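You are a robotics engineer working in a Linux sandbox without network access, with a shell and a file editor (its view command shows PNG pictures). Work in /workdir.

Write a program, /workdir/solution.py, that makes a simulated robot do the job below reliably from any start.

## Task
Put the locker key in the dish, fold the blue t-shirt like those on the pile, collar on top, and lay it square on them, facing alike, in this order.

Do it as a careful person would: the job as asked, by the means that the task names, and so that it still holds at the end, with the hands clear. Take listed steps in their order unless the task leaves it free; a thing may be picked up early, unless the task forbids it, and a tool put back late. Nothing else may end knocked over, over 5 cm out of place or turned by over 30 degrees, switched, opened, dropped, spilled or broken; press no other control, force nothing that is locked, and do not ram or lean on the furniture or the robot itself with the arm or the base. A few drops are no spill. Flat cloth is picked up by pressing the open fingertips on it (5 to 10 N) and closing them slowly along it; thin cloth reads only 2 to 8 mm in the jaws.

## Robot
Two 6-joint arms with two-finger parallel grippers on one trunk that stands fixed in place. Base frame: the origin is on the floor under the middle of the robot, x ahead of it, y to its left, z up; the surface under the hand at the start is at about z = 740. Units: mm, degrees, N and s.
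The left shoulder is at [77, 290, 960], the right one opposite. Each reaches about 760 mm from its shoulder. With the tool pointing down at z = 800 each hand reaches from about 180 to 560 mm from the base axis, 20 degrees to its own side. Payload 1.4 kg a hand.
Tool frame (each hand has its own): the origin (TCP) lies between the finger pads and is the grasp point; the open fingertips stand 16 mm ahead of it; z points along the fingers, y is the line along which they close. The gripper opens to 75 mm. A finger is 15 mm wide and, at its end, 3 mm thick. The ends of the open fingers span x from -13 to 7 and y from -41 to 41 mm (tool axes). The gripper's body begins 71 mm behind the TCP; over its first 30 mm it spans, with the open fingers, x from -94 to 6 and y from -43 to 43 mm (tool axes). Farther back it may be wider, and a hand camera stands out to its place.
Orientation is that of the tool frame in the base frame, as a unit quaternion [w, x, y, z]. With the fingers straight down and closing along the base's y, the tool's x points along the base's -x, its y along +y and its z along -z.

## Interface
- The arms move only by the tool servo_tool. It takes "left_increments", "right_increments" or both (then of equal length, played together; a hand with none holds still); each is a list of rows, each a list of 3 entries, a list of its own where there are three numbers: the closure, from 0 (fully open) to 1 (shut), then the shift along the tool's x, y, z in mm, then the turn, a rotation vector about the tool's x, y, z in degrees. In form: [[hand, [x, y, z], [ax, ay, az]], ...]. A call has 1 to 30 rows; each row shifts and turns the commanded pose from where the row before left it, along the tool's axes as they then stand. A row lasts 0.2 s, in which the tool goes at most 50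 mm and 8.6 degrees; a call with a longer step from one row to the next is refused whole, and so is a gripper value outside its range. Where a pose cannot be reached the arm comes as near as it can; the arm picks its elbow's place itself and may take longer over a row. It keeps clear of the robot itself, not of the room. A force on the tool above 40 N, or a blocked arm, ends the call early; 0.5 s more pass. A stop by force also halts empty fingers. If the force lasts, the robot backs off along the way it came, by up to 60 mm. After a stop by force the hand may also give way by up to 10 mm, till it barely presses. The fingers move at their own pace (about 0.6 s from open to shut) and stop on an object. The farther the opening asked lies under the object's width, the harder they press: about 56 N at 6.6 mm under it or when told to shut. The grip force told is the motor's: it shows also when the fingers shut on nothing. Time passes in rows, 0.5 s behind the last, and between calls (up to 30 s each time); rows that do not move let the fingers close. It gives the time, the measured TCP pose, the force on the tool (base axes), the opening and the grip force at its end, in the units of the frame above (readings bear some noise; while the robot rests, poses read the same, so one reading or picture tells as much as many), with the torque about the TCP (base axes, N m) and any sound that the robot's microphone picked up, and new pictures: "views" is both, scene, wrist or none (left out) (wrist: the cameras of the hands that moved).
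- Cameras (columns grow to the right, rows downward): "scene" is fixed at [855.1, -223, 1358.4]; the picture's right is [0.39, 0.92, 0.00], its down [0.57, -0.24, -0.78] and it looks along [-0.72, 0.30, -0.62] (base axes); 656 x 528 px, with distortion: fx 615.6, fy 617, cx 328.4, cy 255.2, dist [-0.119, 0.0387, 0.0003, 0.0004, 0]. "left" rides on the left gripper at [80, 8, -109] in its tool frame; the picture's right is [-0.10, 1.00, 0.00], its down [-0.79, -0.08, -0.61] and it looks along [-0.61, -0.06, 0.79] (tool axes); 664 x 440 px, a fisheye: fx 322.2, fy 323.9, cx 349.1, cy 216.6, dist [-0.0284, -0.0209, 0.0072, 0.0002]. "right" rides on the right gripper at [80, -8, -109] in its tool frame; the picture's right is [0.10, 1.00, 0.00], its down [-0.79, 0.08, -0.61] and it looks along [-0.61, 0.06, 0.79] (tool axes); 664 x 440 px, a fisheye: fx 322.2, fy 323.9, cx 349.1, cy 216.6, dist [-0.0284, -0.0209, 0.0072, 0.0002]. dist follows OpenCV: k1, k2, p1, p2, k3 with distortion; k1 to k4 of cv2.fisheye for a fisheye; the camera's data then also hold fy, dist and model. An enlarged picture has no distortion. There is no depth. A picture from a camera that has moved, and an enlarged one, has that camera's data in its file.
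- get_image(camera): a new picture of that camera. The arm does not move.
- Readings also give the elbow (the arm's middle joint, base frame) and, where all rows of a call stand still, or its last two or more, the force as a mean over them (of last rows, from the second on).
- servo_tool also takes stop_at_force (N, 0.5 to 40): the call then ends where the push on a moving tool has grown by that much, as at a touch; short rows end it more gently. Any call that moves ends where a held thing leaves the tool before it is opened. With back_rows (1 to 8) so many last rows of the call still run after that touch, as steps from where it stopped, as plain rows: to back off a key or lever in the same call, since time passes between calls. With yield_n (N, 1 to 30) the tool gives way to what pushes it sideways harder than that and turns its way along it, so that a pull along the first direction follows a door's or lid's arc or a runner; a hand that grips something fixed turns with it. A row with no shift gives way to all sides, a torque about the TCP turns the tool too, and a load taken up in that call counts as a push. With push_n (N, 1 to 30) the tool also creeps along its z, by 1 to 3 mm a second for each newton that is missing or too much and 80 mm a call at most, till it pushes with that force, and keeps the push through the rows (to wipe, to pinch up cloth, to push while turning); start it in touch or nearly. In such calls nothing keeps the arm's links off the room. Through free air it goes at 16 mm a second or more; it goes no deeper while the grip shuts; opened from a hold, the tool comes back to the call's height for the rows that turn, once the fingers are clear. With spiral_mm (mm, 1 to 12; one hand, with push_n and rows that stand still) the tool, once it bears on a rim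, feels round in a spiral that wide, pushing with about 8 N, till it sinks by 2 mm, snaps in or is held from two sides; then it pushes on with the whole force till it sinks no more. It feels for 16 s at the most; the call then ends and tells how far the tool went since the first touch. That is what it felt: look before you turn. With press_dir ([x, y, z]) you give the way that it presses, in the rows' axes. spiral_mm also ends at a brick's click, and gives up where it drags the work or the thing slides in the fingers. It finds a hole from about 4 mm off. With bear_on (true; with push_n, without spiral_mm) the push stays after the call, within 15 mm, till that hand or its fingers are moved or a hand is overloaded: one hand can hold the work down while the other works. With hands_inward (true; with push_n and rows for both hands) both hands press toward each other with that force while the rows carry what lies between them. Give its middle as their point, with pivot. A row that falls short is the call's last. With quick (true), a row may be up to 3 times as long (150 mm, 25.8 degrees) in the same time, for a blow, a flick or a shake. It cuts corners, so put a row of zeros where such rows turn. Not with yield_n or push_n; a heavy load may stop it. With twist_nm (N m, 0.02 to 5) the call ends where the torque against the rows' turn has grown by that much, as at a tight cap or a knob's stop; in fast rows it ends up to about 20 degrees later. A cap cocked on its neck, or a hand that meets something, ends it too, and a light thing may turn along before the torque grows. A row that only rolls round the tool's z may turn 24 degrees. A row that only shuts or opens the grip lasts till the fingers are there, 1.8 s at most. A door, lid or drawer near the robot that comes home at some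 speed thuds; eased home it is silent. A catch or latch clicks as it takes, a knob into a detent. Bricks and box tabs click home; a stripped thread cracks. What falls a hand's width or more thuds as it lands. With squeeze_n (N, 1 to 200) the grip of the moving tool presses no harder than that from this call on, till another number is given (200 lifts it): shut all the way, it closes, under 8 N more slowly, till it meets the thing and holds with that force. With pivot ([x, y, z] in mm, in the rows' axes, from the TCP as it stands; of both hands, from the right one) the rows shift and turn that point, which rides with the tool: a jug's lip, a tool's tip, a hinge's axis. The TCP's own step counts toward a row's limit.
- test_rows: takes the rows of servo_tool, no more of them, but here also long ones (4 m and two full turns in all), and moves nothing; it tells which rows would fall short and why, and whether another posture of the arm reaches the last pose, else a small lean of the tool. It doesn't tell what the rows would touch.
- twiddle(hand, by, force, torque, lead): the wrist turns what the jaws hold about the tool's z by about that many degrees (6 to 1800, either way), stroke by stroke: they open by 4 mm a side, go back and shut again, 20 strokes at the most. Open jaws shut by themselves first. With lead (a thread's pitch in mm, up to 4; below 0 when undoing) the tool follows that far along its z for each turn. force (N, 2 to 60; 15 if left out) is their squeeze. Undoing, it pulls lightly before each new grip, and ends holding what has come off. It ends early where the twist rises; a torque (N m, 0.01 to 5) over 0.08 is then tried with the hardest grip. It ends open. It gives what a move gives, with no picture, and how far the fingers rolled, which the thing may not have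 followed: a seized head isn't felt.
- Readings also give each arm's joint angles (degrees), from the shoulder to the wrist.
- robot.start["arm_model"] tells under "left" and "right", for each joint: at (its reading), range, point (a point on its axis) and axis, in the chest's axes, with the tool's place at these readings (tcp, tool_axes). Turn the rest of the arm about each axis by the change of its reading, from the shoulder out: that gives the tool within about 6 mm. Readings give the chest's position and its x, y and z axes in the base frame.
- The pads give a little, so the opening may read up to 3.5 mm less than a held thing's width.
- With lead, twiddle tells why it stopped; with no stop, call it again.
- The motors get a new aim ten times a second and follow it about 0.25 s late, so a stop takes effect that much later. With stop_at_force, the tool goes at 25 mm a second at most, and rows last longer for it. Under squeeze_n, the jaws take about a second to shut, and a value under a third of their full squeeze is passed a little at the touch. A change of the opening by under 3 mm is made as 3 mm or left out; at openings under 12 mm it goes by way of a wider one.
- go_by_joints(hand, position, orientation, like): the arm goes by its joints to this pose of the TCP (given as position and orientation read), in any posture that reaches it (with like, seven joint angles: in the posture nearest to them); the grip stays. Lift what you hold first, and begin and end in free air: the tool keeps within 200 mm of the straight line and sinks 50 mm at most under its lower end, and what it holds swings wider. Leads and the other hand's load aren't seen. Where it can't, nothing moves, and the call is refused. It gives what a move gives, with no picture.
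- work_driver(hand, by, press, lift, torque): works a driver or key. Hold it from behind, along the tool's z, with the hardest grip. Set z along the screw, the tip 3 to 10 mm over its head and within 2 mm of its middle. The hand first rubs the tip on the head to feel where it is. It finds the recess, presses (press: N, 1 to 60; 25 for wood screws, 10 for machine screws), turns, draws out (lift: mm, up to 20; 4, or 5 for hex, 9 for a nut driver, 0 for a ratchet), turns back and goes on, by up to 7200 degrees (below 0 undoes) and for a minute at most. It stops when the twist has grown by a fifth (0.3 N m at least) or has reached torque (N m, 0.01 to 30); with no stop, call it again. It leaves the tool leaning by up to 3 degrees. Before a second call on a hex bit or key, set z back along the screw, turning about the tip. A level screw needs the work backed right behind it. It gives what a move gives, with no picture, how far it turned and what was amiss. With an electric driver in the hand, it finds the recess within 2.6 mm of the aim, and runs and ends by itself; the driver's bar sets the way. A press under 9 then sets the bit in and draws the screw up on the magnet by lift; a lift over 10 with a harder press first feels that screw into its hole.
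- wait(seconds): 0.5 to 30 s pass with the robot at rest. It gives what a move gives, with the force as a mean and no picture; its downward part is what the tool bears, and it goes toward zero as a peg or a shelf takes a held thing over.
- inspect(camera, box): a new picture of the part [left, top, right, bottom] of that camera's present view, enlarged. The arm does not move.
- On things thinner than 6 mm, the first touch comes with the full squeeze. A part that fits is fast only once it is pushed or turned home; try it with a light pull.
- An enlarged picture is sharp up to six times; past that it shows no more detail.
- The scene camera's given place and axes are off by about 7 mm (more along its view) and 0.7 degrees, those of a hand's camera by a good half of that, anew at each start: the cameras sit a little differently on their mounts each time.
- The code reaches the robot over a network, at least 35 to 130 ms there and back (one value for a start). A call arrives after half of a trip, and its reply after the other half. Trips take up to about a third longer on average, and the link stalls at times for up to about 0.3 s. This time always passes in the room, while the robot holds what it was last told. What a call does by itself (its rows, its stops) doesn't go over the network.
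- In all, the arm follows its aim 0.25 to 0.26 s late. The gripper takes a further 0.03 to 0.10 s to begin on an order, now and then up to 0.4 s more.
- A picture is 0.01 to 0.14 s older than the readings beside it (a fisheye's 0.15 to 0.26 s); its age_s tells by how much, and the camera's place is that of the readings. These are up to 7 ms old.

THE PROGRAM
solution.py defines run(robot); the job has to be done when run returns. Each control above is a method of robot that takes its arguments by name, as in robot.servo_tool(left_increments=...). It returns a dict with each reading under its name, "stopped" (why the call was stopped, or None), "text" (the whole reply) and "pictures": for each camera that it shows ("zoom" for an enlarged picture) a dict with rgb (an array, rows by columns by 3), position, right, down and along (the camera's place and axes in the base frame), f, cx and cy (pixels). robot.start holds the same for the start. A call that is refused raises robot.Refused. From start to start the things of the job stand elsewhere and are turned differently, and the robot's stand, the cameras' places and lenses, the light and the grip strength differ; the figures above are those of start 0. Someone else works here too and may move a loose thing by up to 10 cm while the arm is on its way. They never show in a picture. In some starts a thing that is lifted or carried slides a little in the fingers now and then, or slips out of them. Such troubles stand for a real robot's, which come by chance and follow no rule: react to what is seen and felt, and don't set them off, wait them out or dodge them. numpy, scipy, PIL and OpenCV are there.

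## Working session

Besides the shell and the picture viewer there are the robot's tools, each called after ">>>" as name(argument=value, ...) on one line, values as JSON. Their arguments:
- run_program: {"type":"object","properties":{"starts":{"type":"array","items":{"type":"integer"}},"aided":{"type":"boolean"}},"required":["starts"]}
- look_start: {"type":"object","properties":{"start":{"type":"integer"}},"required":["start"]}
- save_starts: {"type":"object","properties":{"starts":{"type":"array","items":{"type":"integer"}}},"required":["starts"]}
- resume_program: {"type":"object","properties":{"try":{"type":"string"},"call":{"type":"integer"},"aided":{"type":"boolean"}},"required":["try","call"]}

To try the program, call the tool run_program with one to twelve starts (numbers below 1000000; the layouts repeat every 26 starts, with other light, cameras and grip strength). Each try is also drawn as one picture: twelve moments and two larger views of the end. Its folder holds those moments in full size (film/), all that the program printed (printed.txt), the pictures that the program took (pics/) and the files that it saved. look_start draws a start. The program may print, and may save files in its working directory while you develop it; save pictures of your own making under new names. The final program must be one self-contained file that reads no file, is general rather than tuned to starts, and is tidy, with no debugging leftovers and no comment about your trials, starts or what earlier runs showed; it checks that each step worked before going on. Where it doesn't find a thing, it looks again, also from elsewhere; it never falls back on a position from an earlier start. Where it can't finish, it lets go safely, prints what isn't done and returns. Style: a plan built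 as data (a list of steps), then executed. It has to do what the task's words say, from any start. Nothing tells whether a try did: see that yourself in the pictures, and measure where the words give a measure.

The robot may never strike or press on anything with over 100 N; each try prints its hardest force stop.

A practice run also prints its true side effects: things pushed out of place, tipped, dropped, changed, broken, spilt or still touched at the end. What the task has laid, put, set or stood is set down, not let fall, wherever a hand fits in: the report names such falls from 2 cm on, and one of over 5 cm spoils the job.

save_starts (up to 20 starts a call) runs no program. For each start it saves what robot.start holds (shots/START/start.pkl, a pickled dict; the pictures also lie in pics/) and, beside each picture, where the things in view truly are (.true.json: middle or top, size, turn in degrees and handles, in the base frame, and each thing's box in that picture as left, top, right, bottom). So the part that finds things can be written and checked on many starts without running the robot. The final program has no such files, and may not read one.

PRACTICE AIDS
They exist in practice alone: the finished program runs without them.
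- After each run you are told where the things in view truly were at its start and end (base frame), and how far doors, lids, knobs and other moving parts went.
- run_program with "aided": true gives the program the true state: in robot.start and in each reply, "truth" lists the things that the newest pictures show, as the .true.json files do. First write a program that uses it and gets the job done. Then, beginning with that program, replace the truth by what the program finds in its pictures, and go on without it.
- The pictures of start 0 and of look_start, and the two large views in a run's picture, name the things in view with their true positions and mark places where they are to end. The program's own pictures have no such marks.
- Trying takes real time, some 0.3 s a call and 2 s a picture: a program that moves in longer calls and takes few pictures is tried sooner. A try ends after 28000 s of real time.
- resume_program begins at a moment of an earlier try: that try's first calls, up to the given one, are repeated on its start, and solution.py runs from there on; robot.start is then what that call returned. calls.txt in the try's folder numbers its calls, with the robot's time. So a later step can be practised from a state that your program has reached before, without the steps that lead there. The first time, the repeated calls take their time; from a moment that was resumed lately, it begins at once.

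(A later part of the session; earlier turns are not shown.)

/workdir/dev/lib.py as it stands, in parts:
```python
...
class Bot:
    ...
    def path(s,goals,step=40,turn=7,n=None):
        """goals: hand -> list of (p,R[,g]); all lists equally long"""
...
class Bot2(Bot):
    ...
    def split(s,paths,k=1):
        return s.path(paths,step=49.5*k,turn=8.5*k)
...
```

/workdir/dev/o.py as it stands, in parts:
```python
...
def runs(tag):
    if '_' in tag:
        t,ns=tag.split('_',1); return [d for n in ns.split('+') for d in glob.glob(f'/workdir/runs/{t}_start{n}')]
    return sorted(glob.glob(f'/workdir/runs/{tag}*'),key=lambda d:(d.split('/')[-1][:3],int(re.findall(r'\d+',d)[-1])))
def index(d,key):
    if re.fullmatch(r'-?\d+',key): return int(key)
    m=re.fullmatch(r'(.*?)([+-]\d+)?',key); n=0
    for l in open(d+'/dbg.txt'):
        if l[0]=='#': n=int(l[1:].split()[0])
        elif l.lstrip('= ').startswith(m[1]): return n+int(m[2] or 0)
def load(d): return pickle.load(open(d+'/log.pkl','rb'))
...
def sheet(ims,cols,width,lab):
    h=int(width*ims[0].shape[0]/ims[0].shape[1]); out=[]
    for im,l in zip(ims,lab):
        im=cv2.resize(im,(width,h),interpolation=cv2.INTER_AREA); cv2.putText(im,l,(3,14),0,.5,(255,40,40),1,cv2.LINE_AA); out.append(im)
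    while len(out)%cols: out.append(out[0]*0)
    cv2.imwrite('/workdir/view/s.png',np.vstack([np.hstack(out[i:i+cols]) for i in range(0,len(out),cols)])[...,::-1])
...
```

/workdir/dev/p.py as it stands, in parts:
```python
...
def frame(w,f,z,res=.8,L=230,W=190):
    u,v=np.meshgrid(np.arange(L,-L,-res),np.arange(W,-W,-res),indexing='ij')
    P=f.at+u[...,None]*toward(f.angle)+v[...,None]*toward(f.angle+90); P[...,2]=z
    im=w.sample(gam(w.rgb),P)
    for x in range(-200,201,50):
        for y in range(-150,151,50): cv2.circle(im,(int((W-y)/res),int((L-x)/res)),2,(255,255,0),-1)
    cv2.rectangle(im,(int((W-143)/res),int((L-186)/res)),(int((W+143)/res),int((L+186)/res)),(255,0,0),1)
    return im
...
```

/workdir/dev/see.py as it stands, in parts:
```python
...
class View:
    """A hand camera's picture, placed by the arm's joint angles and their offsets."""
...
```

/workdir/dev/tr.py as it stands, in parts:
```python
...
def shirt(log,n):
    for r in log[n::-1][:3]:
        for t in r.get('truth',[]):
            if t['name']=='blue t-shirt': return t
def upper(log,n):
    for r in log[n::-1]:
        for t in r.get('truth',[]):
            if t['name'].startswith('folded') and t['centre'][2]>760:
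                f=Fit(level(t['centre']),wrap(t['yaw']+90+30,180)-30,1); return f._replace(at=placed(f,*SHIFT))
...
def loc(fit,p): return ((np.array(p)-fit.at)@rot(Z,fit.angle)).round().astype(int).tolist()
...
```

```bash
cd /workdir; cat dev/tr.py dev/o.py dev/s.py dev/u.py dev/p2.py dev/fake.py; ls runs | tail -14; ls runs/023_start484; df -h /workdir | tail -1
```

```text
import sys; sys.path.insert(0,'/workdir/dev')
from o import *
def nums(l): return [float(x) for x in re.findall(r'-?\d+\.?\d*(?:e-?\d+)?',re.sub(r'np\.float\d+','',l))]
def shirt(log,n):
    for r in log[n::-1][:3]:
        for t in r.get('truth',[]):
            if t['name']=='blue t-shirt': return t
def upper(log,n):
    for r in log[n::-1]:
        for t in r.get('truth',[]):
            if t['name'].startswith('folded') and t['centre'][2]>760:
                f=Fit(level(t['centre']),wrap(t['yaw']+90+30,180)-30,1); return f._replace(at=placed(f,*SHIFT))
SHIFT=(0,0)
def loc(fit,p): return ((np.array(p)-fit.at)@rot(Z,fit.angle)).round().astype(int).tolist()
def j(x): return str(x).replace(' ','').replace('],[',' ').replace('[','').replace(']','')
if __name__=='__main__':
  for d in runs(sys.argv[1]):
    log=load(d); pile=None; name=d.split('start')[-1]
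    for l in open(d+'/dbg.txt'):
        if l[0]=='#': n=int(l[1:].split()[0])
        if l.startswith('mark'):
            v=nums(l); m=Fit(vec(v[0],v[1],740),v[3],1); pile=upper(log,n)
            if 'm' in sys.argv[2]: print(name,'mark',loc(pile,m.at)[:2],round(m.angle-pile.angle,1))
        if l.startswith('=='): step=l.split()[1]
        if l.startswith('half ') and 'h' in sys.argv[2]:
            v=nums(l); s=Fit(vec(v[0],v[1],740),v[3],1); t=shirt(log,n)
            print(name,'half hem',j([loc(s,p)[:2] for p in t['own_corners'][:2]]),'neck',j(loc(s,t['neck'])[:2]),'box',j([loc(s,p)[:2] for p in t['corners'][:2]]))
        if l.startswith('lay') and 'l' in sys.argv[2] or l.startswith('laid') and 'f' in sys.argv[2] and pile:
            t=shirt(log,n)
            if t: print(name,l[:5].strip(),j([loc(pile,p)[:2] for p in t['corners']]),'| neck',j(loc(pile,t['neck'])),'| top',int(t['top_z']-779),'hem',j([loc(pile,p)[0] for p in t['own_corners'][:2]]))
            if l.startswith('laid'): pile=None
import sys,glob,re
for f in ('base','see','cal','shape','push','dbg'): exec(open(f'/workdir/dev/{f}.py').read())
def runs(tag):
    if '_' in tag:
        t,ns=tag.split('_',1); return [d for n in ns.split('+') for d in glob.glob(f'/workdir/runs/{t}_start{n}')]
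    return sorted(glob.glob(f'/workdir/runs/{tag}*'),key=lambda d:(d.split('/')[-1][:3],int(re.findall(r'\d+',d)[-1])))
def index(d,key):
    if re.fullmatch(r'-?\d+',key): return int(key)
    m=re.fullmatch(r'(.*?)([+-]\d+)?',key); n=0
    for l in open(d+'/dbg.txt'):
        if l[0]=='#': n=int(l[1:].split()[0])
        elif l.lstrip('= ').startswith(m[1]): return n+int(m[2] or 0)
def load(d): return pickle.load(open(d+'/log.pkl','rb'))
def gam(im):
    return (255*np.clip(im/np.percentile(im.mean(2),92)*1.0,0,1)**0.65).astype('u1')
def gridp(box,res,z=745):
    XX,YY=np.meshgrid(np.arange(box[1],box[0],-res),np.arange(box[3],box[2],-res),indexing='ij'); return np.dstack([XX,YY,np.full_like(XX,z,float)])
def ortho(w,box,res=1.5,z=745):
    im=w.sample(gam(w.rgb),gridp(box,res,z))
    for x in range(200,box[1],100):
        for y in range(-900,1000,100): cv2.circle(im,(int((box[3]-y)/res),int((box[1]-x)/res)),4 if y==0 and x==500 else 2,(255,255,0),-1)
    return im
def sheet(ims,cols,width,lab):
    h=int(width*ims[0].shape[0]/ims[0].shape[1]); out=[]
    for im,l in zip(ims,lab):
        im=cv2.resize(im,(width,h),interpolation=cv2.INTER_AREA); cv2.putText(im,l,(3,14),0,.5,(255,40,40),1,cv2.LINE_AA); out.append(im)
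    while len(out)%cols: out.append(out[0]*0)
    cv2.imwrite('/workdir/view/s.png',np.vstack([np.hstack(out[i:i+cols]) for i in range(0,len(out),cols)])[...,::-1])
if __name__=='__main__':
    # o.py tag cols width box idx:cam[:r] ...
    ims=[];lab=[];box=eval(sys.argv[4])
    for tag in sys.argv[1].split(','):
      for d in runs(tag):
        try: log=load(d)
        except Exception as e: print(d,e); continue
        for spec in sys.argv[5:]:
            s=spec.split(':'); cam={'l':'left','r':'right','s':'scene'}[s[1]]
            try: r=log[index(d,s[0])]; c=r['pictures'][cam]
            except Exception: print('missing',d,spec); continue
            off=log[-1].get('offsets',{}).get(cam,np.zeros(6))
            ims.append(gam(c['rgb']) if len(s)>2 or cam=='scene' else ortho(View(r,cam,off),box)); lab.append(d.split('start')[-1]+' '+spec)
    sheet(ims,int(sys.argv[2]),int(sys.argv[3]),lab)
def drawfit(im,box,res,fit,outline,col=(255,0,0)):
    P=np.array([placed(fit,*p) for p in outline]); cv2.polylines(im,[np.rint(np.c_[box[3]-P[:,1],box[1]-P[:,0]]/res).astype('i4')],False,col,1,cv2.LINE_AA)
import sys; sys.path.insert(0,'/workdir/dev')
from o import *
pat=sys.argv[2]
def short(l):
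    l=re.sub(r'np\.float\d+\(([^)]*)\)',r'\1',l); l=re.sub(r'array\(|, 740\. *\]\)|[a-z_]+=|Fit|Shape|\[','',l)
    l=re.sub(r'-?\d+\.\d+',lambda m:('%.2f' if abs(float(m[0]))<1 else '%.0f')%float(m[0]),l); return re.sub(r'[ ,]+',' ',l.replace('. ',' ').replace('.,',' ')).strip()
for d in runs(sys.argv[1]):
    print(d.split('start')[-1],' ; '.join(short(l)[:260] for l in open(d+'/dbg.txt') if re.search(pat,l)))
import sys; sys.path.insert(0,'/workdir/dev')
from tr import *
for d in runs(sys.argv[1]):
    log=load(d); name=d.split('start')[-1]; out=''
    for l in open(d+'/dbg.txt'):
        if l[0]=='#': n=int(l[1:].split()[0])
        v=nums(l) if l[0]!='#' else 0
        if l.startswith(('mark','sight')):
            pile=upper(log,n); out+=' %s(%s;%.0f)'%(l[0],j(loc(pile,vec(v[0],v[1],740))[:2]),v[3]-pile.angle)
        if l.startswith('close'):
            s=Fit(vec(v[0],v[1],740),v[3],1); k=vec(v[5],v[6],740); t=shirt(log,n)
            f=Fit(s.at,heading(k-s.at),1)
            out+=' | neck est %s true %s hem %s box %s'%(j(loc(f,k)[:2]),j(loc(f,t['neck'])[:2]),j([loc(f,p)[:2] for p in t['own_corners'][:2]]),j([loc(f,p)[:2] for p in t['corners'][:2]]))
    print(name,out)
import sys; sys.path.insert(0,'/workdir/dev')
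from tr import *
def shirts(r):
    out={}
    for t in r.get('truth',[]):
        if t['name'].startswith('folded'):
            out['U' if t['centre'][2]>760 else 'L']=Fit(level(t['centre']),wrap(t['yaw']+90+30,180)-30,1)
    return out
def S(log,n):
    for m in range(n,0,-1):
        s=shirts(log[m])
        if len(s)==2: return s,m
    return None,0
def fmt(f): return '(%.0f,%.0f,%.0f)'%(f.at[0],f.at[1],f.angle)
for d in runs(sys.argv[1]):
    log=load(d); on=False; n=0; name=d.split('start')[-1]; zs=[]; home=None
    for l in open(d+'/dbg.txt'):
        if l.startswith('=='): on='pile_back' in l
        if l[0]=='#': n=int(l[1:].split()[0]); continue
        if l.startswith('pile') and home is None: home=nums(l)[4:8]; print(name,'home stripe',np.round(home)[[0,1,3]])
        if not on: continue
        if l.startswith('push '): p=l.split(']')[0][5:]; zs=[]; stop=''; fl=''; n0=n; lean=np.hypot(*nums(l)[6:8])
        if l.startswith('floor'): fl='%.0f'%nums(l)[0]
        if l.startswith('creep'): zs.append(round(nums(l)[2]))
        if l.startswith('STOP'): stop='STOP'
        if l.startswith('pushed'): e=n; tip=np.array(log[n]['right_position'])
        if l.startswith('pile') and zs:
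            v=nums(l); s,m=S(log,n)
            print('  ',re.sub(r'[ .]+',' ',p),'] lean %.0f fl'%lean,fl,'dz',j(zs),stop,'pred(%.0f,%.0f,%.0f)'%(v[0],v[1],v[3]),'seen',fmt(Fit(placed(Fit(vec(*v[4:7]),v[7],1),47,0),v[7],1)) if len(v)>7 else None,*([fmt(s['U']),j(loc(s['U'],s['L'].at)[:2]),round(s['L'].angle-s['U'].angle)] if m>e else []))
import sys,os,pickle,tempfile,numpy as np
from scipy.spatial.transform import Rotation as Rot
src=open('/workdir/solution.py').read()
class Fake:
    class Refused(Exception): pass
    def __init__(s,n,g):
        s.start=pickle.load(open(f'/workdir/shots/{n%26}/start.pkl','rb')); s.s=dict(s.start); s.n=0; s.gap=30; s.g=g
    def go_by_joints(s,**k): return dict(s.s)
    def test_rows(s,**k): return dict(text='')
    def servo_tool(s,**k):
        r=dict(s.s)
        for h in('left','right'):
            rows=k.get(h+'_increments')
            if not rows: continue
            assert len(rows)<=30
            p=np.array(r[h+'_position']); R=Rot.from_quat(np.roll(r[h+'_orientation'],-1))
            for g,d,a in rows:
                assert 0<=g<=1 and np.linalg.norm(d)<=50 and np.linalg.norm(a)<=8.6,(g,d,a)
                p=p+R.apply(d); R=R*Rot.from_rotvec(np.radians(a))
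            r[h+'_position']=p.tolist(); r[h+'_orientation']=np.roll(R.as_quat(),1).tolist(); r[h+'_finger_gap']=max(s.gap,75*(1-g)); n=len(rows)
            r[h+'_joint angles']=np.insert(s.g['inverse'](h,p,R.as_matrix())[0],2,0).tolist()
        r['t']=round(r['t']+.2*n+.6,1); r['stopped']=None; r['text']=f'rows {n}'; s.n+=1
        s.s=r; return dict(r)
def dry(n,xe,pile,steps,show):
    d=tempfile.mkdtemp()+f'/start{n}'; os.makedirs(d); os.chdir(d); g={}
    exec(src,g); vec,Fit=g['vec'],g['Fit']; f=Fake(n,g); level=g['level']
    g['Map'].fit=lambda s,o,near,r,angles,band=9:Fit(level(near) if r<200 else vec(450,350,740),float(np.mean(angles)),1.)
    g['Map'].__init__=lambda *a,**k:None
    def stripe(v,near,angle,height=4):
        if abs(near[0]-540+g['STRIPE_TO_MIDDLE'])<.01: return Fit(g['placed'](Fit(level(pile),pile[2],1),-47,0),pile[2],160)
        return Fit(level(near),angle,160)
    K=[vec(xe+70,-300,752),vec(xe+50,-100,752)]
    g.update(measure=lambda *a,**k:None,calibrate=lambda v:{h:np.zeros(6) for h in ('left','right')},table_edge=lambda v:xe,find_stripe=stripe,
       find_key=lambda v:K.pop(0),free_spot=lambda v,x:vec(xe+50,-100,740),knob_pixel=lambda v:1,blade_heading=lambda v,k:70.)
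    g['View'].ground=lambda s,p,z:[level(s.tip,14)]
    init=g['View'].__init__
    def vi(s,r,h,*a): init(s,r,h,*a); s.tip=np.array(r[h+'_position'])
    g['View'].__init__=vi
    g['Map'].extent=lambda s,st,a,limit,width=16:{275:237,180:135,100:62}[limit]
    def dwk(s,near): f.gap=3; return s.see_dish(near)[0]
    g['Job'].dish_with_key=dwk
    g['run'](f); print('==',n,xe,pile,f.s['t'],f.n); seen=0
    for l in open('dbg.txt'):
        if l[0]=='#':
            if show and show in step: print(l.split('(')[0],l.split('|')[1].split(' e[')[0],l.split('|')[2].split(' e[')[0],l.split('[')[-1].strip())
        elif l[0]=='=': step=l.strip(); seen=0
        elif l[:4] in('push','drag') and l[4]==' ' or l[0] in 'UT' and seen<4: print(step,l.strip()[:200]); seen+=1
if __name__=='__main__':
    for i,a in enumerate(sys.argv[2:]): dry(*eval(a),None,sys.argv[1] if i==0 else '')
022_start57
022_start84
023_start312
023_start341
023_start371
023_start399
023_start427
023_start455
023_start484
023_start511
023_start541
023_start568
023_start596
023_start623
calls.txt
dbg.txt
film
film.png
log.pkl
pics
printed.txt
solution.py
/dev/vda        252G  7.0G   75G   9% /
```

```bash
cd /workdir; python3 dev/tr.py 023 f; python3 dev/o.py 023 4 480 250,750,-600,-100 laid:r:r; sed -n 1,200p runs/023_start484/dbg.txt | grep -n -A6 "^#73" | cut -c1-220
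```

```text
312 laid -163,125 -181,-146 140,-147 143,126 | neck 147,-34,44 | top 47 hem 124,118
341 laid -153,96 -180,-147 141,-135 148,116 | neck 153,2,41 | top 59 hem 92,77
371 laid -166,129 -173,-142 147,-151 152,119 | neck 151,-24,41 | top 45 hem 126,135
399 laid -179,143 -163,-138 149,-149 138,133 | neck 155,-21,41 | top 42 hem 88,120
455 laid -170,87 -179,-154 139,-146 152,128 | neck 165,-8,41 | top 43 hem 120,90
511 laid -164,108 -172,-149 135,-157 144,126 | neck 162,-16,41 | top 52 hem 128,110
541 laid -175,127 -175,-144 149,-136 149,125 | neck 159,-15,41 | top 44 hem 117,82
568 laid -154,110 -175,-149 132,-149 154,118 | neck 139,-21,42 | top 52 hem 105,91
596 laid -153,117 -177,-143 144,-154 169,117 | neck 167,-31,41 | top 40 hem 146,123
623 laid -172,111 -183,-154 137,-162 160,125 | neck 149,-45,41 | top 39 hem 95,101
missing /workdir/runs/023_start427 laid:r:r
missing /workdir/runs/023_start484 laid:r:r
112:#73 t=226.2 (40s) rl | l [ 295  436 1250] e[1 2 3] F[ 0  0 -1] g72.5 | r [ 310 -430 1265] e[ 2 -3  1] F[1 0 1] g75.0  
113-#74 t=231.6 (4s) r | l [ 295  436 1250] e[1 2 3] F[1 0 0] g72.5 | r [ 333  -90 1337] e[ 0 -1  1] F[ 1 -1  0] g75.0  
114-pile (array([ 484.3, -367.7,  740. ]), np.float64(-64.76550571846337)) None
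115-#75 t=234.2 (4s) r | l [ 295  436 1250] e[1 2 3] F[0 1 1] g72.5 | r [ 339 -296 1340] e[-1 -2  0] F[ 0 -1  0] g75.0  
116-pile (array([ 484.3, -367.7,  740. ]), np.float64(-64.76550571846337)) None
117-#76 t=237.0 (3s) r | l [ 295  436 1250] e[1 2 3] F[0 1 1] g72.5 | r [ 329  -56 1337] e[-4 -4  2] F[1 0 2] g75.0  
118-pile (array([ 484.3, -367.7,  740. ]), np.float64(-64.76550571846337)) None
```

View /workdir/view/s.png

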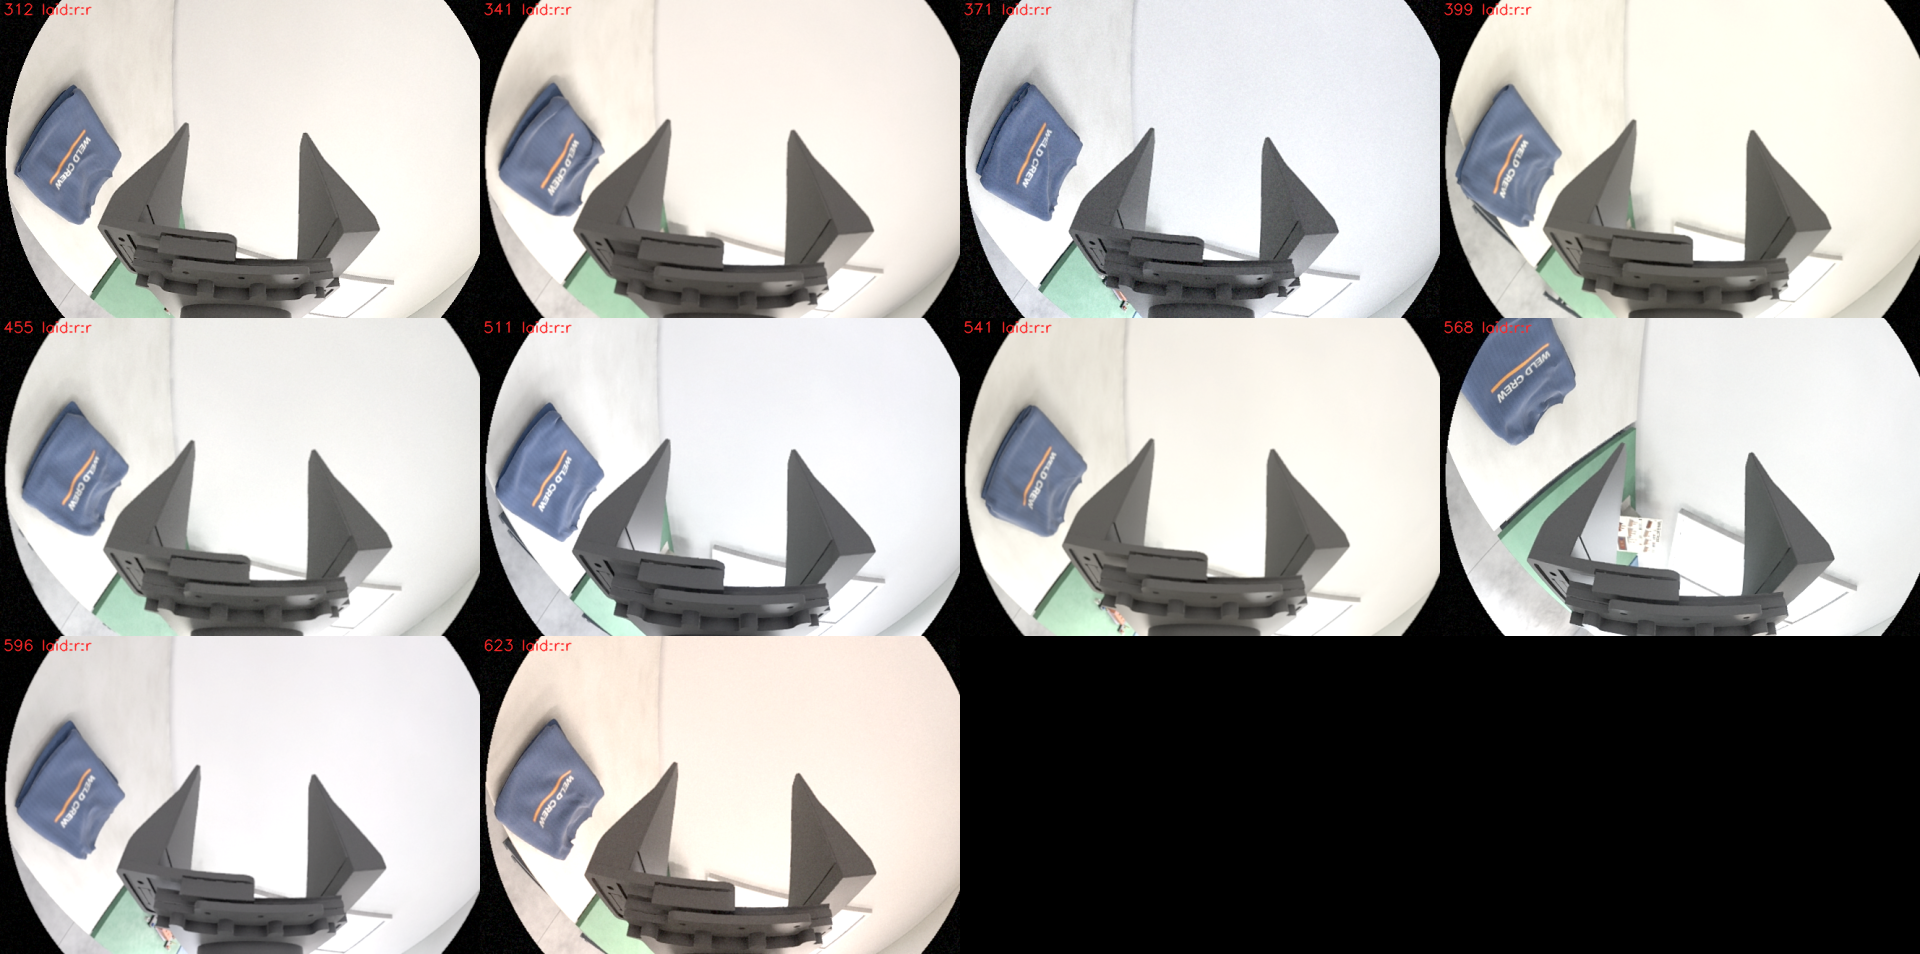

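View /workdir/runs/023_start312/film.png

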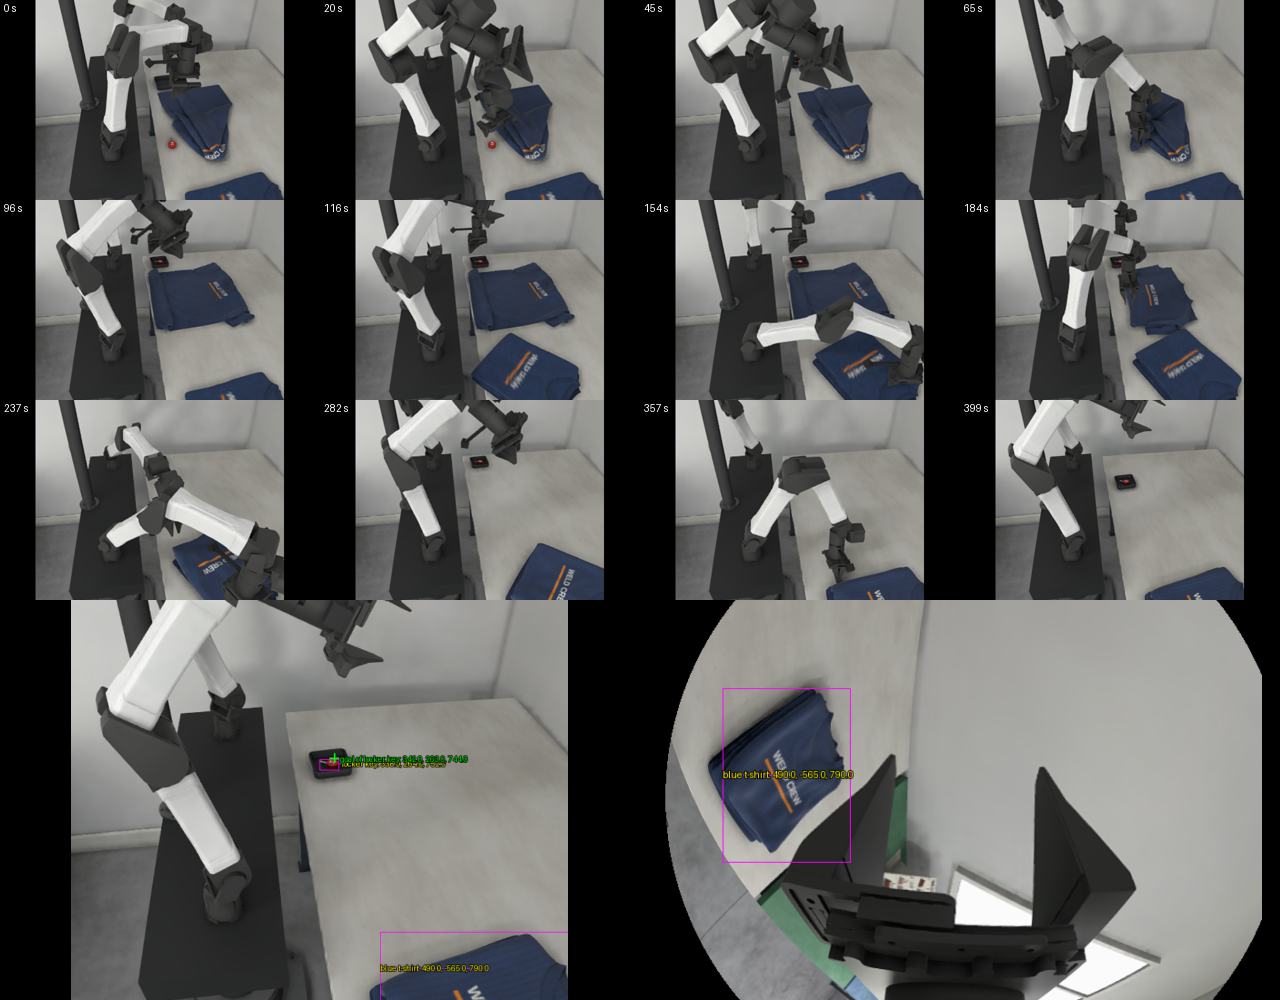

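```bash
cd /workdir; python3 - <<'E'
import pickle
log=pickle.load(open('runs/023_start312/log.pkl','rb'))
for t in log[-1]['truth']: print(t)
print()
for t in log[0]['truth']: print(t)
E
ls start0/pics shots/0 shots/0/pics; cat shots/0/pics/*scene*.true.json | head -c 2500
```

```text
{'name': 'locker key', 'centre': [338.0, 264.0, 752.0], 'size': [58.0, 34.0, 17.0], 'yaw': 147.0, 'tilt': 0, 'foot_top_z': [744.0, 761.0]}
{'name': 'dish', 'top': [342.0, 263.0, 744.0], 'size': [94.0, 94.0], 'yaw': -87.0}
{'name': 'blue t-shirt', 'centre': [490.0, -565.0, 790.0], 'corners': [[621.0, -391.0, 790.0], [322.0, -454.0, 802.0], [359.0, -722.0, 810.0], [669.0, -669.0, 794.0]], 'top_z': 824.0, 'own_corners': [[628.0, -514.0, 781.0], [647.0, -630.0, 781.0], [525.0, -532.0, 787.0], [544.0, -591.0, 780.0]], 'lies_open': 0.28, 'neck': [658.0, -546.0, 784.0]}

{'name': 'locker key', 'centre': [303.0, -184.0, 748.0], 'size': [58.0, 34.0, 17.0], 'yaw': 86.0, 'tilt': 0, 'foot_top_z': [740.0, 757.0]}
{'name': 'dish', 'top': [340.0, 257.0, 744.0], 'size': [94.0, 94.0], 'yaw': -86.0}
{'name': 'blue t-shirt', 'centre': [467.0, -84.0, 755.0], 'corners': [[648.0, 204.0, 742.0], [287.0, 176.0, 742.0], [454.0, -315.0, 773.0], [496.0, -310.0, 783.0]], 'top_z': 803.0, 'own_corners': [[648.0, 204.0, 742.0], [287.0, 176.0, 742.0], [372.0, -88.0, 741.0], [561.0, -69.0, 741.0]], 'lies_open': 0.39, 'neck': [453.0, -171.0, 772.0]}
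{'name': 'dish', 'centre': [340.0, 257.0, 752.0], 'size': [110.0, 110.0, 25.0], 'yaw': -86.0, 'tilt': 0, 'foot_top_z': [740.0, 765.0]}
shots/0:
pics
start.pkl

shots/0/pics:
000_left.json
000_left.png
000_left.true.json
000_right.json
000_right.png
000_right.true.json
000_scene.json
000_scene.png
000_scene.true.json

start0/pics:
000_left.json
000_left.png
000_right.json
000_right.png
000_scene.json
000_scene.png
{"time_s": 0.0, "things": [{"name": "locker key", "centre": [303.0, -184.0, 748.0], "size": [58.0, 34.0, 17.0], "yaw": 86.0, "tilt": 0, "foot_top_z": [740.0, 757.0], "box": [173, 373, 219, 400]}, {"name": "dish", "top": [340.0, 257.0, 744.0], "size": [94.0, 94.0], "yaw": -86.0}, {"name": "blue t-shirt", "centre": [467.0, -84.0, 755.0], "corners": [[648.0, 204.0, 742.0], [287.0, 176.0, 742.0], [454.0, -315.0, 773.0], [496.0, -310.0, 783.0]], "top_z": 803.0, "own_corners": [[648.0, 204.0, 742.0], [287.0, 176.0, 742.0], [372.0, -88.0, 741.0], [561.0, -69.0, 741.0]], "lies_open": 0.39, "neck": [453.0, -171.0, 772.0], "box": [92, 303, 616, 533]}, {"name": "dish", "centre": [340.0, 257.0, 752.0], "size": [110.0, 110.0, 25.0], "yaw": -86.0, "tilt": 0, "foot_top_z": [740.0, 765.0], "box": [447, 271, 547, 346]}]}
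```

```bash
cd /workdir; python3 dev/s.py 023 '^(reach|flat|half)'; python3 dev/u.py 023; python3 - <<'E'
import pickle
log=pickle.load(open('runs/023_start312/log.pkl','rb'))
for r in log[1:6]:
  for t in r.get('truth',[]):
    if t['name'].startswith('fold'): print(t)
E
```

```text
312 flat (610 134 6 176) {'left': 249 'right': 224} ; half (454 134 -4 171) -2 0.86 115 ; reach 117 192 -3
341 flat (590 145 4 163) {'left': 231 'right': 220} ; half (467 123 -5 168) -7 0.88 149 ; reach 159 186 -4
371 flat (604 136 6 157) {'left': 238 'right': 221} ; half (459 133 -5 171) -2 0.89 122 ; reach 123 190 -4
399 flat (608 119 2 166) {'left': 240 'right': 221} ; half (476 127 -8 168) -4 0.83 126 ; reach 116 201 -10
427 
455 flat (590 140 6 161) {'left': 237 'right': 201} ; half (449 112 -7 171) -6 0.87 134 ; reach 153 178 -4
484 flat (624 135 5 167) {'left': 251 'right': 201} ; half (454 111 -7 171) -4 0.88 136 ; reach 133 184 -5
511 flat (610 147 4 163) {'left': 240 'right': 226} ; half (461 133 -4 171) -6 0.88 138 ; reach 140 184 -5
541 flat (595 122 6 180) {'left': 257 'right': 204} ; half (455 125 -5 171) -4 0.79 132 ; reach 137 180 -3
568 flat (602 126 4 172) {'left': 241 'right': 220} ; half (462 117 -5 179) -3 0.85 139 ; reach 152 178 -2
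596 flat (621 116 0.54 160) {'left': 240 'right': 192} ; half (448 124 -5 168) -4 0.89 124 ; reach 133 180 -2
623 flat (612 129 4 174) {'left': 250 'right': 190} ; half (449 114 -8 173) -3 0.86 135 ; reach 139 178 -3
312  m(-66,-1;-1) s(-55,-10;1) s(-49,-2;0) | neck est 208,0 true 208,2 hem 192,263 205,-214 box -123,241 -119,-229
341  m(-60,1;1) s(-58,-1;1) s(-49,-11;3) | neck est 197,0 true 206,1 hem 159,248 126,-223 box -129,257 -156,-223
371  m(-64,-11;-1) s(-54,-22;-0) s(-53,-14;0) | neck est 214,0 true 223,5 hem 173,249 217,-194 box -116,254 -108,-234
399  m(-58,12;1) s(-55,8;0) s(-52,10;0) | neck est 204,0 true 203,5 hem 117,293 211,-189 box -166,227 -108,-255
427 
455  m(-51,-1;1) s(-55,2;1) s(-41,-21;2) | neck est 207,0 true 215,4 hem 142,243 126,-199 box -117,274 -152,-204
484  m(-59,-22;-1) s(-49,-22;-0) s(-51,-17;1) | neck est 213,0 true 218,12 hem 151,270 180,-171 box -130,262 -119,-220
511  m(-64,-5;1) s(-64,-4;2) s(-61,0;1) | neck est 215,0 true 228,-6 hem 178,250 150,-194 box -116,238 -128,-230
541  m(-70,-10;-1) s(-63,-20;0) s(-54,-15;1) | neck est 210,0 true 227,6 hem 173,241 158,-174 box -114,259 -122,-222
568  m(-74,-21;1) s(-63,-20;1) s(-66,-20;1) | neck est 202,0 true 225,-1 hem 159,255 162,-179 box -101,267 -133,-210
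596  m(-62,-11;0) s(-57,-14;0) s(-44,-20;0) | neck est 214,0 true 226,-8 hem 201,246 188,-226 box -94,262 -130,-223
623  m(-62,1;-0) s(-52,1;-0) s(-55,6;-1) | neck est 207,0 true 208,-13 hem 105,258 161,-174 box -128,269 -143,-222
{'name': 'folded blue t-shirt', 'centre': [488.0, -553.0, 769.0], 'size': [286.0, 372.0, 20.0], 'yaw': -84.0, 'tilt': 0, 'foot_top_z': [760.0, 779.0]}
{'name': 'folded blue t-shirt', 'centre': [504.0, -553.0, 749.0], 'size': [286.0, 372.0, 20.0], 'yaw': -86.0, 'tilt': 0, 'foot_top_z': [736.0, 762.0]}
{'name': 'folded blue t-shirt', 'centre': [488.0, -553.0, 769.0], 'size': [286.0, 372.0, 20.0], 'yaw': -84.0, 'tilt': 0, 'foot_top_z': [760.0, 779.0]}
{'name': 'folded blue t-shirt', 'centre': [504.0, -553.0, 749.0], 'size': [286.0, 372.0, 20.0], 'yaw': -86.0, 'tilt': 0, 'foot_top_z': [736.0, 762.0]}
```

```bash
cd /workdir; cat dev/p.py; python3 dev/o.py 023_312+399+596+568 4 480 250,800,-200,450 'close:l' 'close:r' 'half:l'  'laid-1:r' ; ls runs/023_start312/film
```

```text
import sys; sys.path.insert(0,'/workdir/dev')
from tr import *
def frame(w,f,z,res=.8,L=230,W=190):
    u,v=np.meshgrid(np.arange(L,-L,-res),np.arange(W,-W,-res),indexing='ij')
    P=f.at+u[...,None]*toward(f.angle)+v[...,None]*toward(f.angle+90); P[...,2]=z
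    im=w.sample(gam(w.rgb),P)
    for x in range(-200,201,50):
        for y in range(-150,151,50): cv2.circle(im,(int((W-y)/res),int((L-x)/res)),2,(255,255,0),-1)
    cv2.rectangle(im,(int((W-143)/res),int((L-186)/res)),(int((W+143)/res),int((L+186)/res)),(255,0,0),1)
    return im
if __name__=='__main__':
  ims=[];lab=[]
  for d in runs(sys.argv[1]):
    log=load(d); n=index(d,'mark')
    for k,h in ((1,'right'),(3,'left')):
        w=View(log[n+k],h,log[-1]['offsets'][h]); f=upper(log,n+k)
        ims.append(frame(w,f,776)); lab.append(d.split('start')[-1]+h+str(loc(f,w.at)))
  sheet(ims,4,400,lab)
missing /workdir/runs/023_start399 laid-1:r
00_0s.png
01_20s.png
02_45s.png
03_65s.png
04_96s.png
05_116s.png
06_154s.png
07_184s.png
08_237s.png
09_282s.png
10_357s.png
11_399s.png
```

View /workdir/view/s.png

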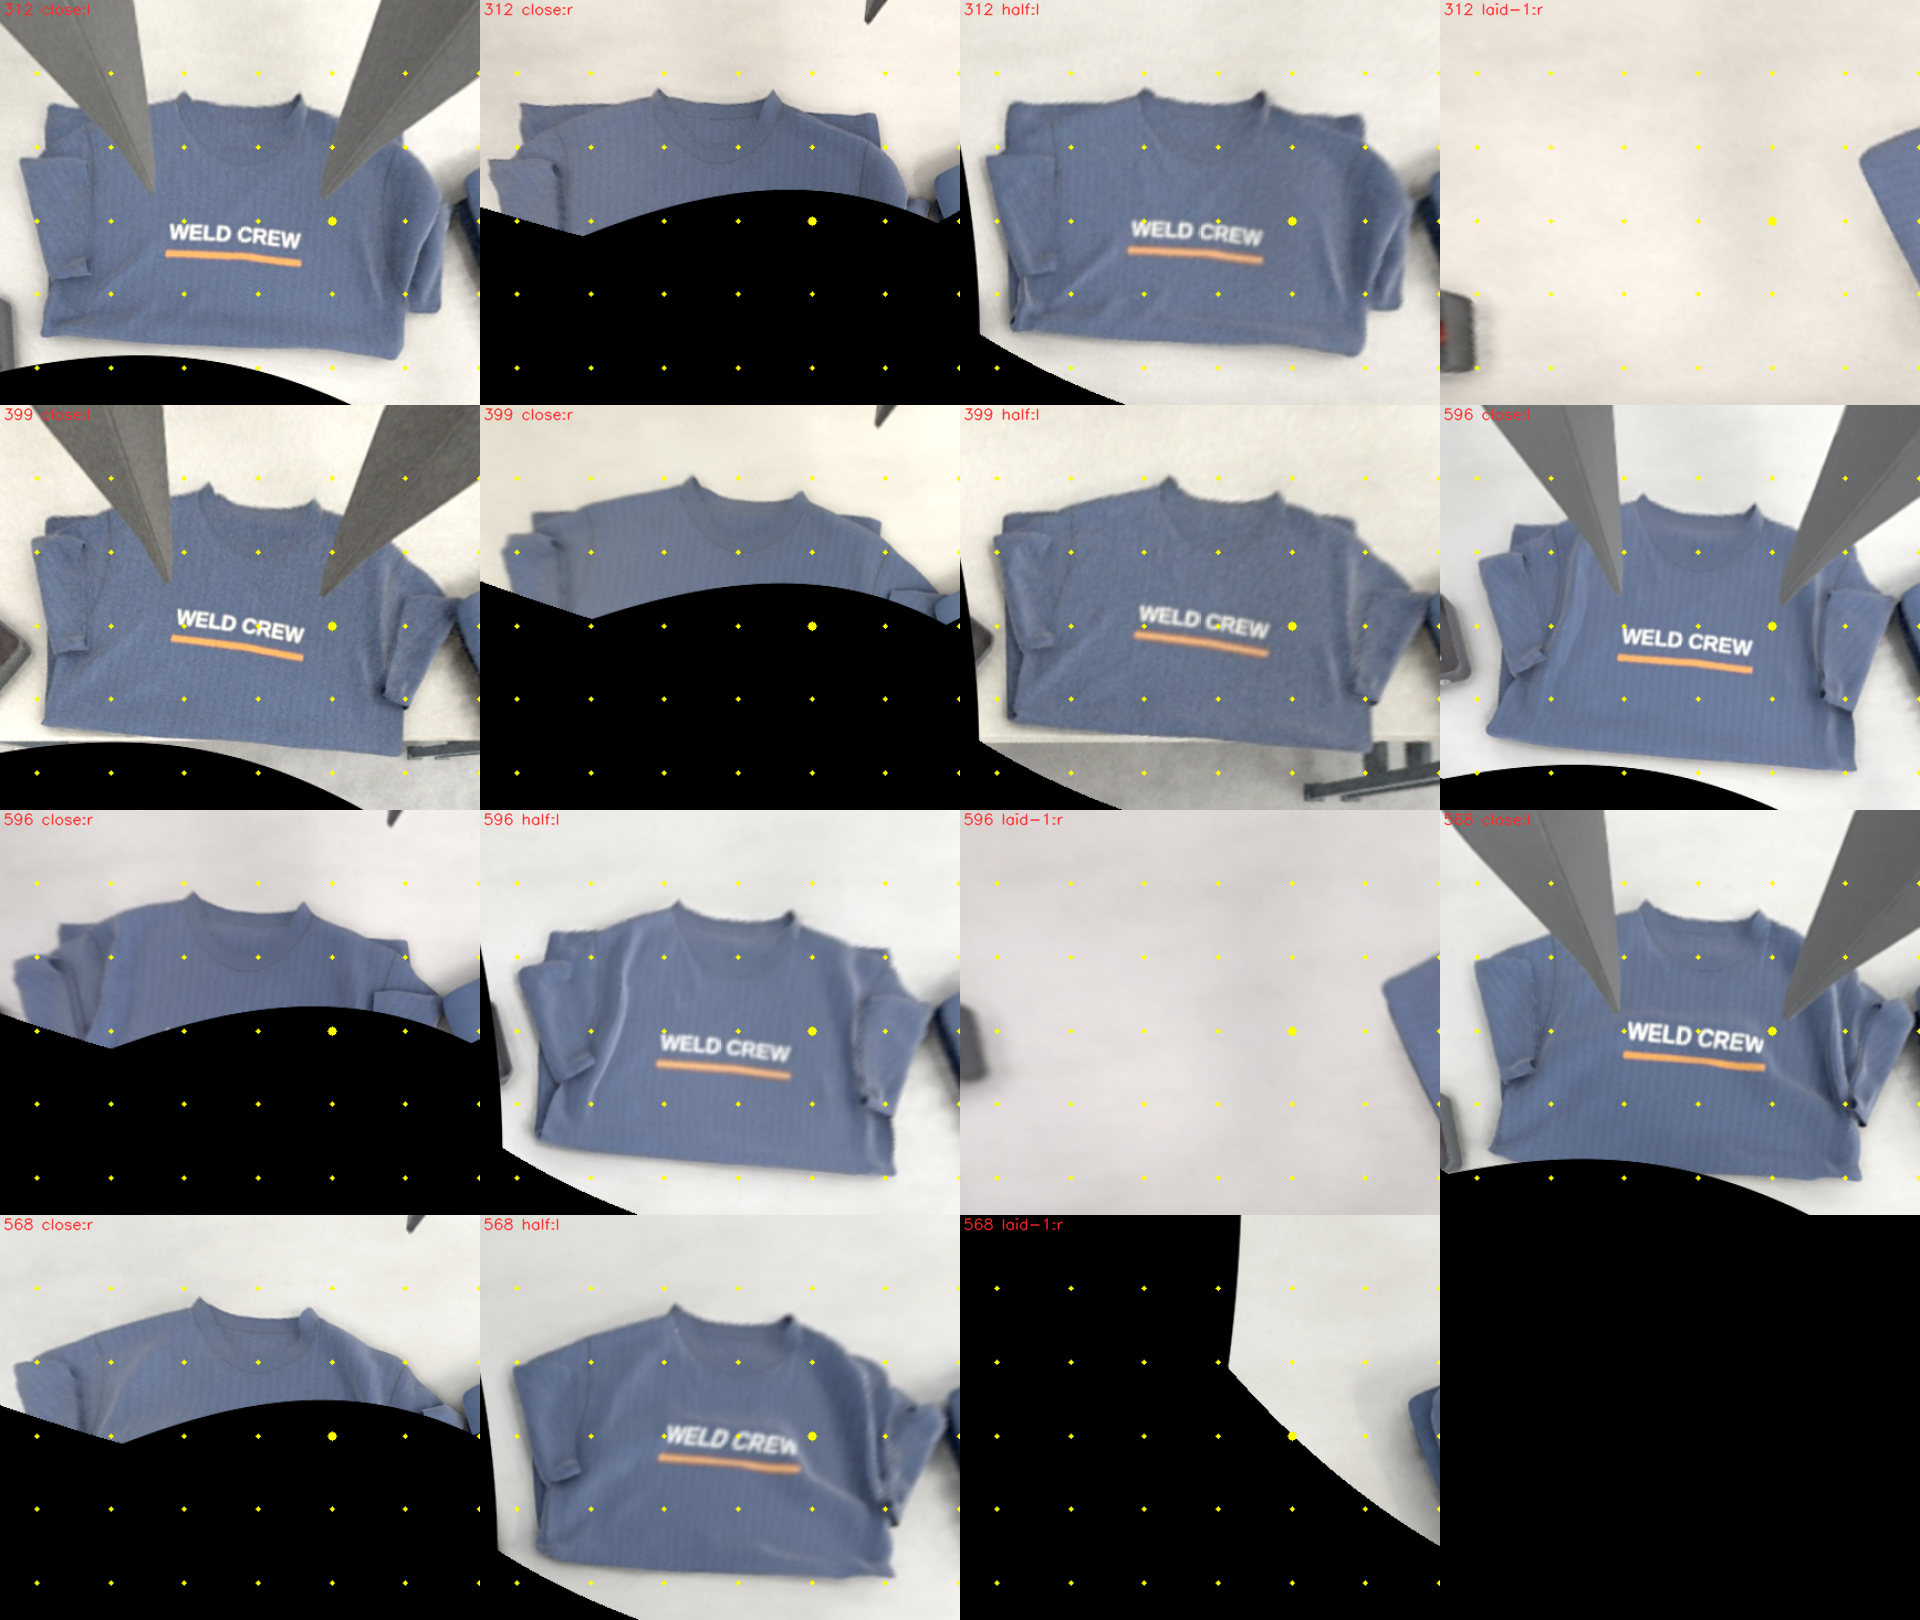

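```bash
cd /workdir; cat > dev/q.py <<'E'
import sys; sys.path.insert(0,'/workdir/dev')
from p import *
# q.py tag key:cam ... : package in the true frame of the upper shirt
ims=[];lab=[]
for d in runs(sys.argv[1]):
    log=load(d)
    for spec in sys.argv[4:]:
        k,c=spec.split(':'); h={'l':'left','r':'right'}[c]
        try: n=index(d,k); w=View(log[n],h,log[-1]['offsets'][h]); f=upper(log,index(d,'mark'))
        except Exception as e: continue
        im=frame(w,f,790); t=shirt(log,n)
        if t:
            for q in t['corners']+[t['neck']]:
                u,v,_=loc(f,q); cv2.circle(im,(int((190-v)/.8),int((230-u)/.8)),4,(0,255,0),-1)
        ims.append(im); lab.append(d.split('start')[-1]+' '+spec)
sheet(ims,int(sys.argv[2]),int(sys.argv[3]),lab)
E
python3 dev/q.py 023 5 390 laid:r; python3 dev/s.py 023 '^laid'
```

```text
312 laid ( 471 -353 740 ]) -69 321 295 -5 4 -3) ; laid ( 489 -557 740 ]) 9 355 299 -3 8 -7)
341 laid ( 478 -361 740 ]) -62 322 284 -0.83 9 -2)
371 laid ( 478 -349 740 ]) -61 323 296 -3 3 5) ; laid ( 464 -420 740 ]) 2 344 295 -2 8 -0.17)
399 laid ( 467 -365 740 ]) -65 325 299 -6 16 -10) ; laid ( 558 -390 740 ]) -2 358 298 -2 26 -15)
427 
455 laid ( 493 -366 740 ]) -60 334 290 -1 4 -0.61) ; laid ( 531 -497 740 ]) 13 355 295 -1 7 -14)
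484 
511 laid ( 468 -361 740 ]) -64 335 285 -2 3 -4) ; laid ( 575 -410 740 ]) 6 344 284 2 11 -11)
541 laid ( 491 -369 740 ]) -59 327 295 -1 6 13)
568 laid ( 485 -393 740 ]) -74 274 285 -16 27 -1) ; laid ( 435 -399 740 ]) -3 339 294 2 4 -4)
596 laid ( 474 -364 740 ]) -64 336 283 -2 10 7) ; laid ( 510 -543 740 ]) 3 359 283 -0.30 5 -2)
623 laid ( 469 -365 740 ]) -65 322 295 -2 9 -8)
```

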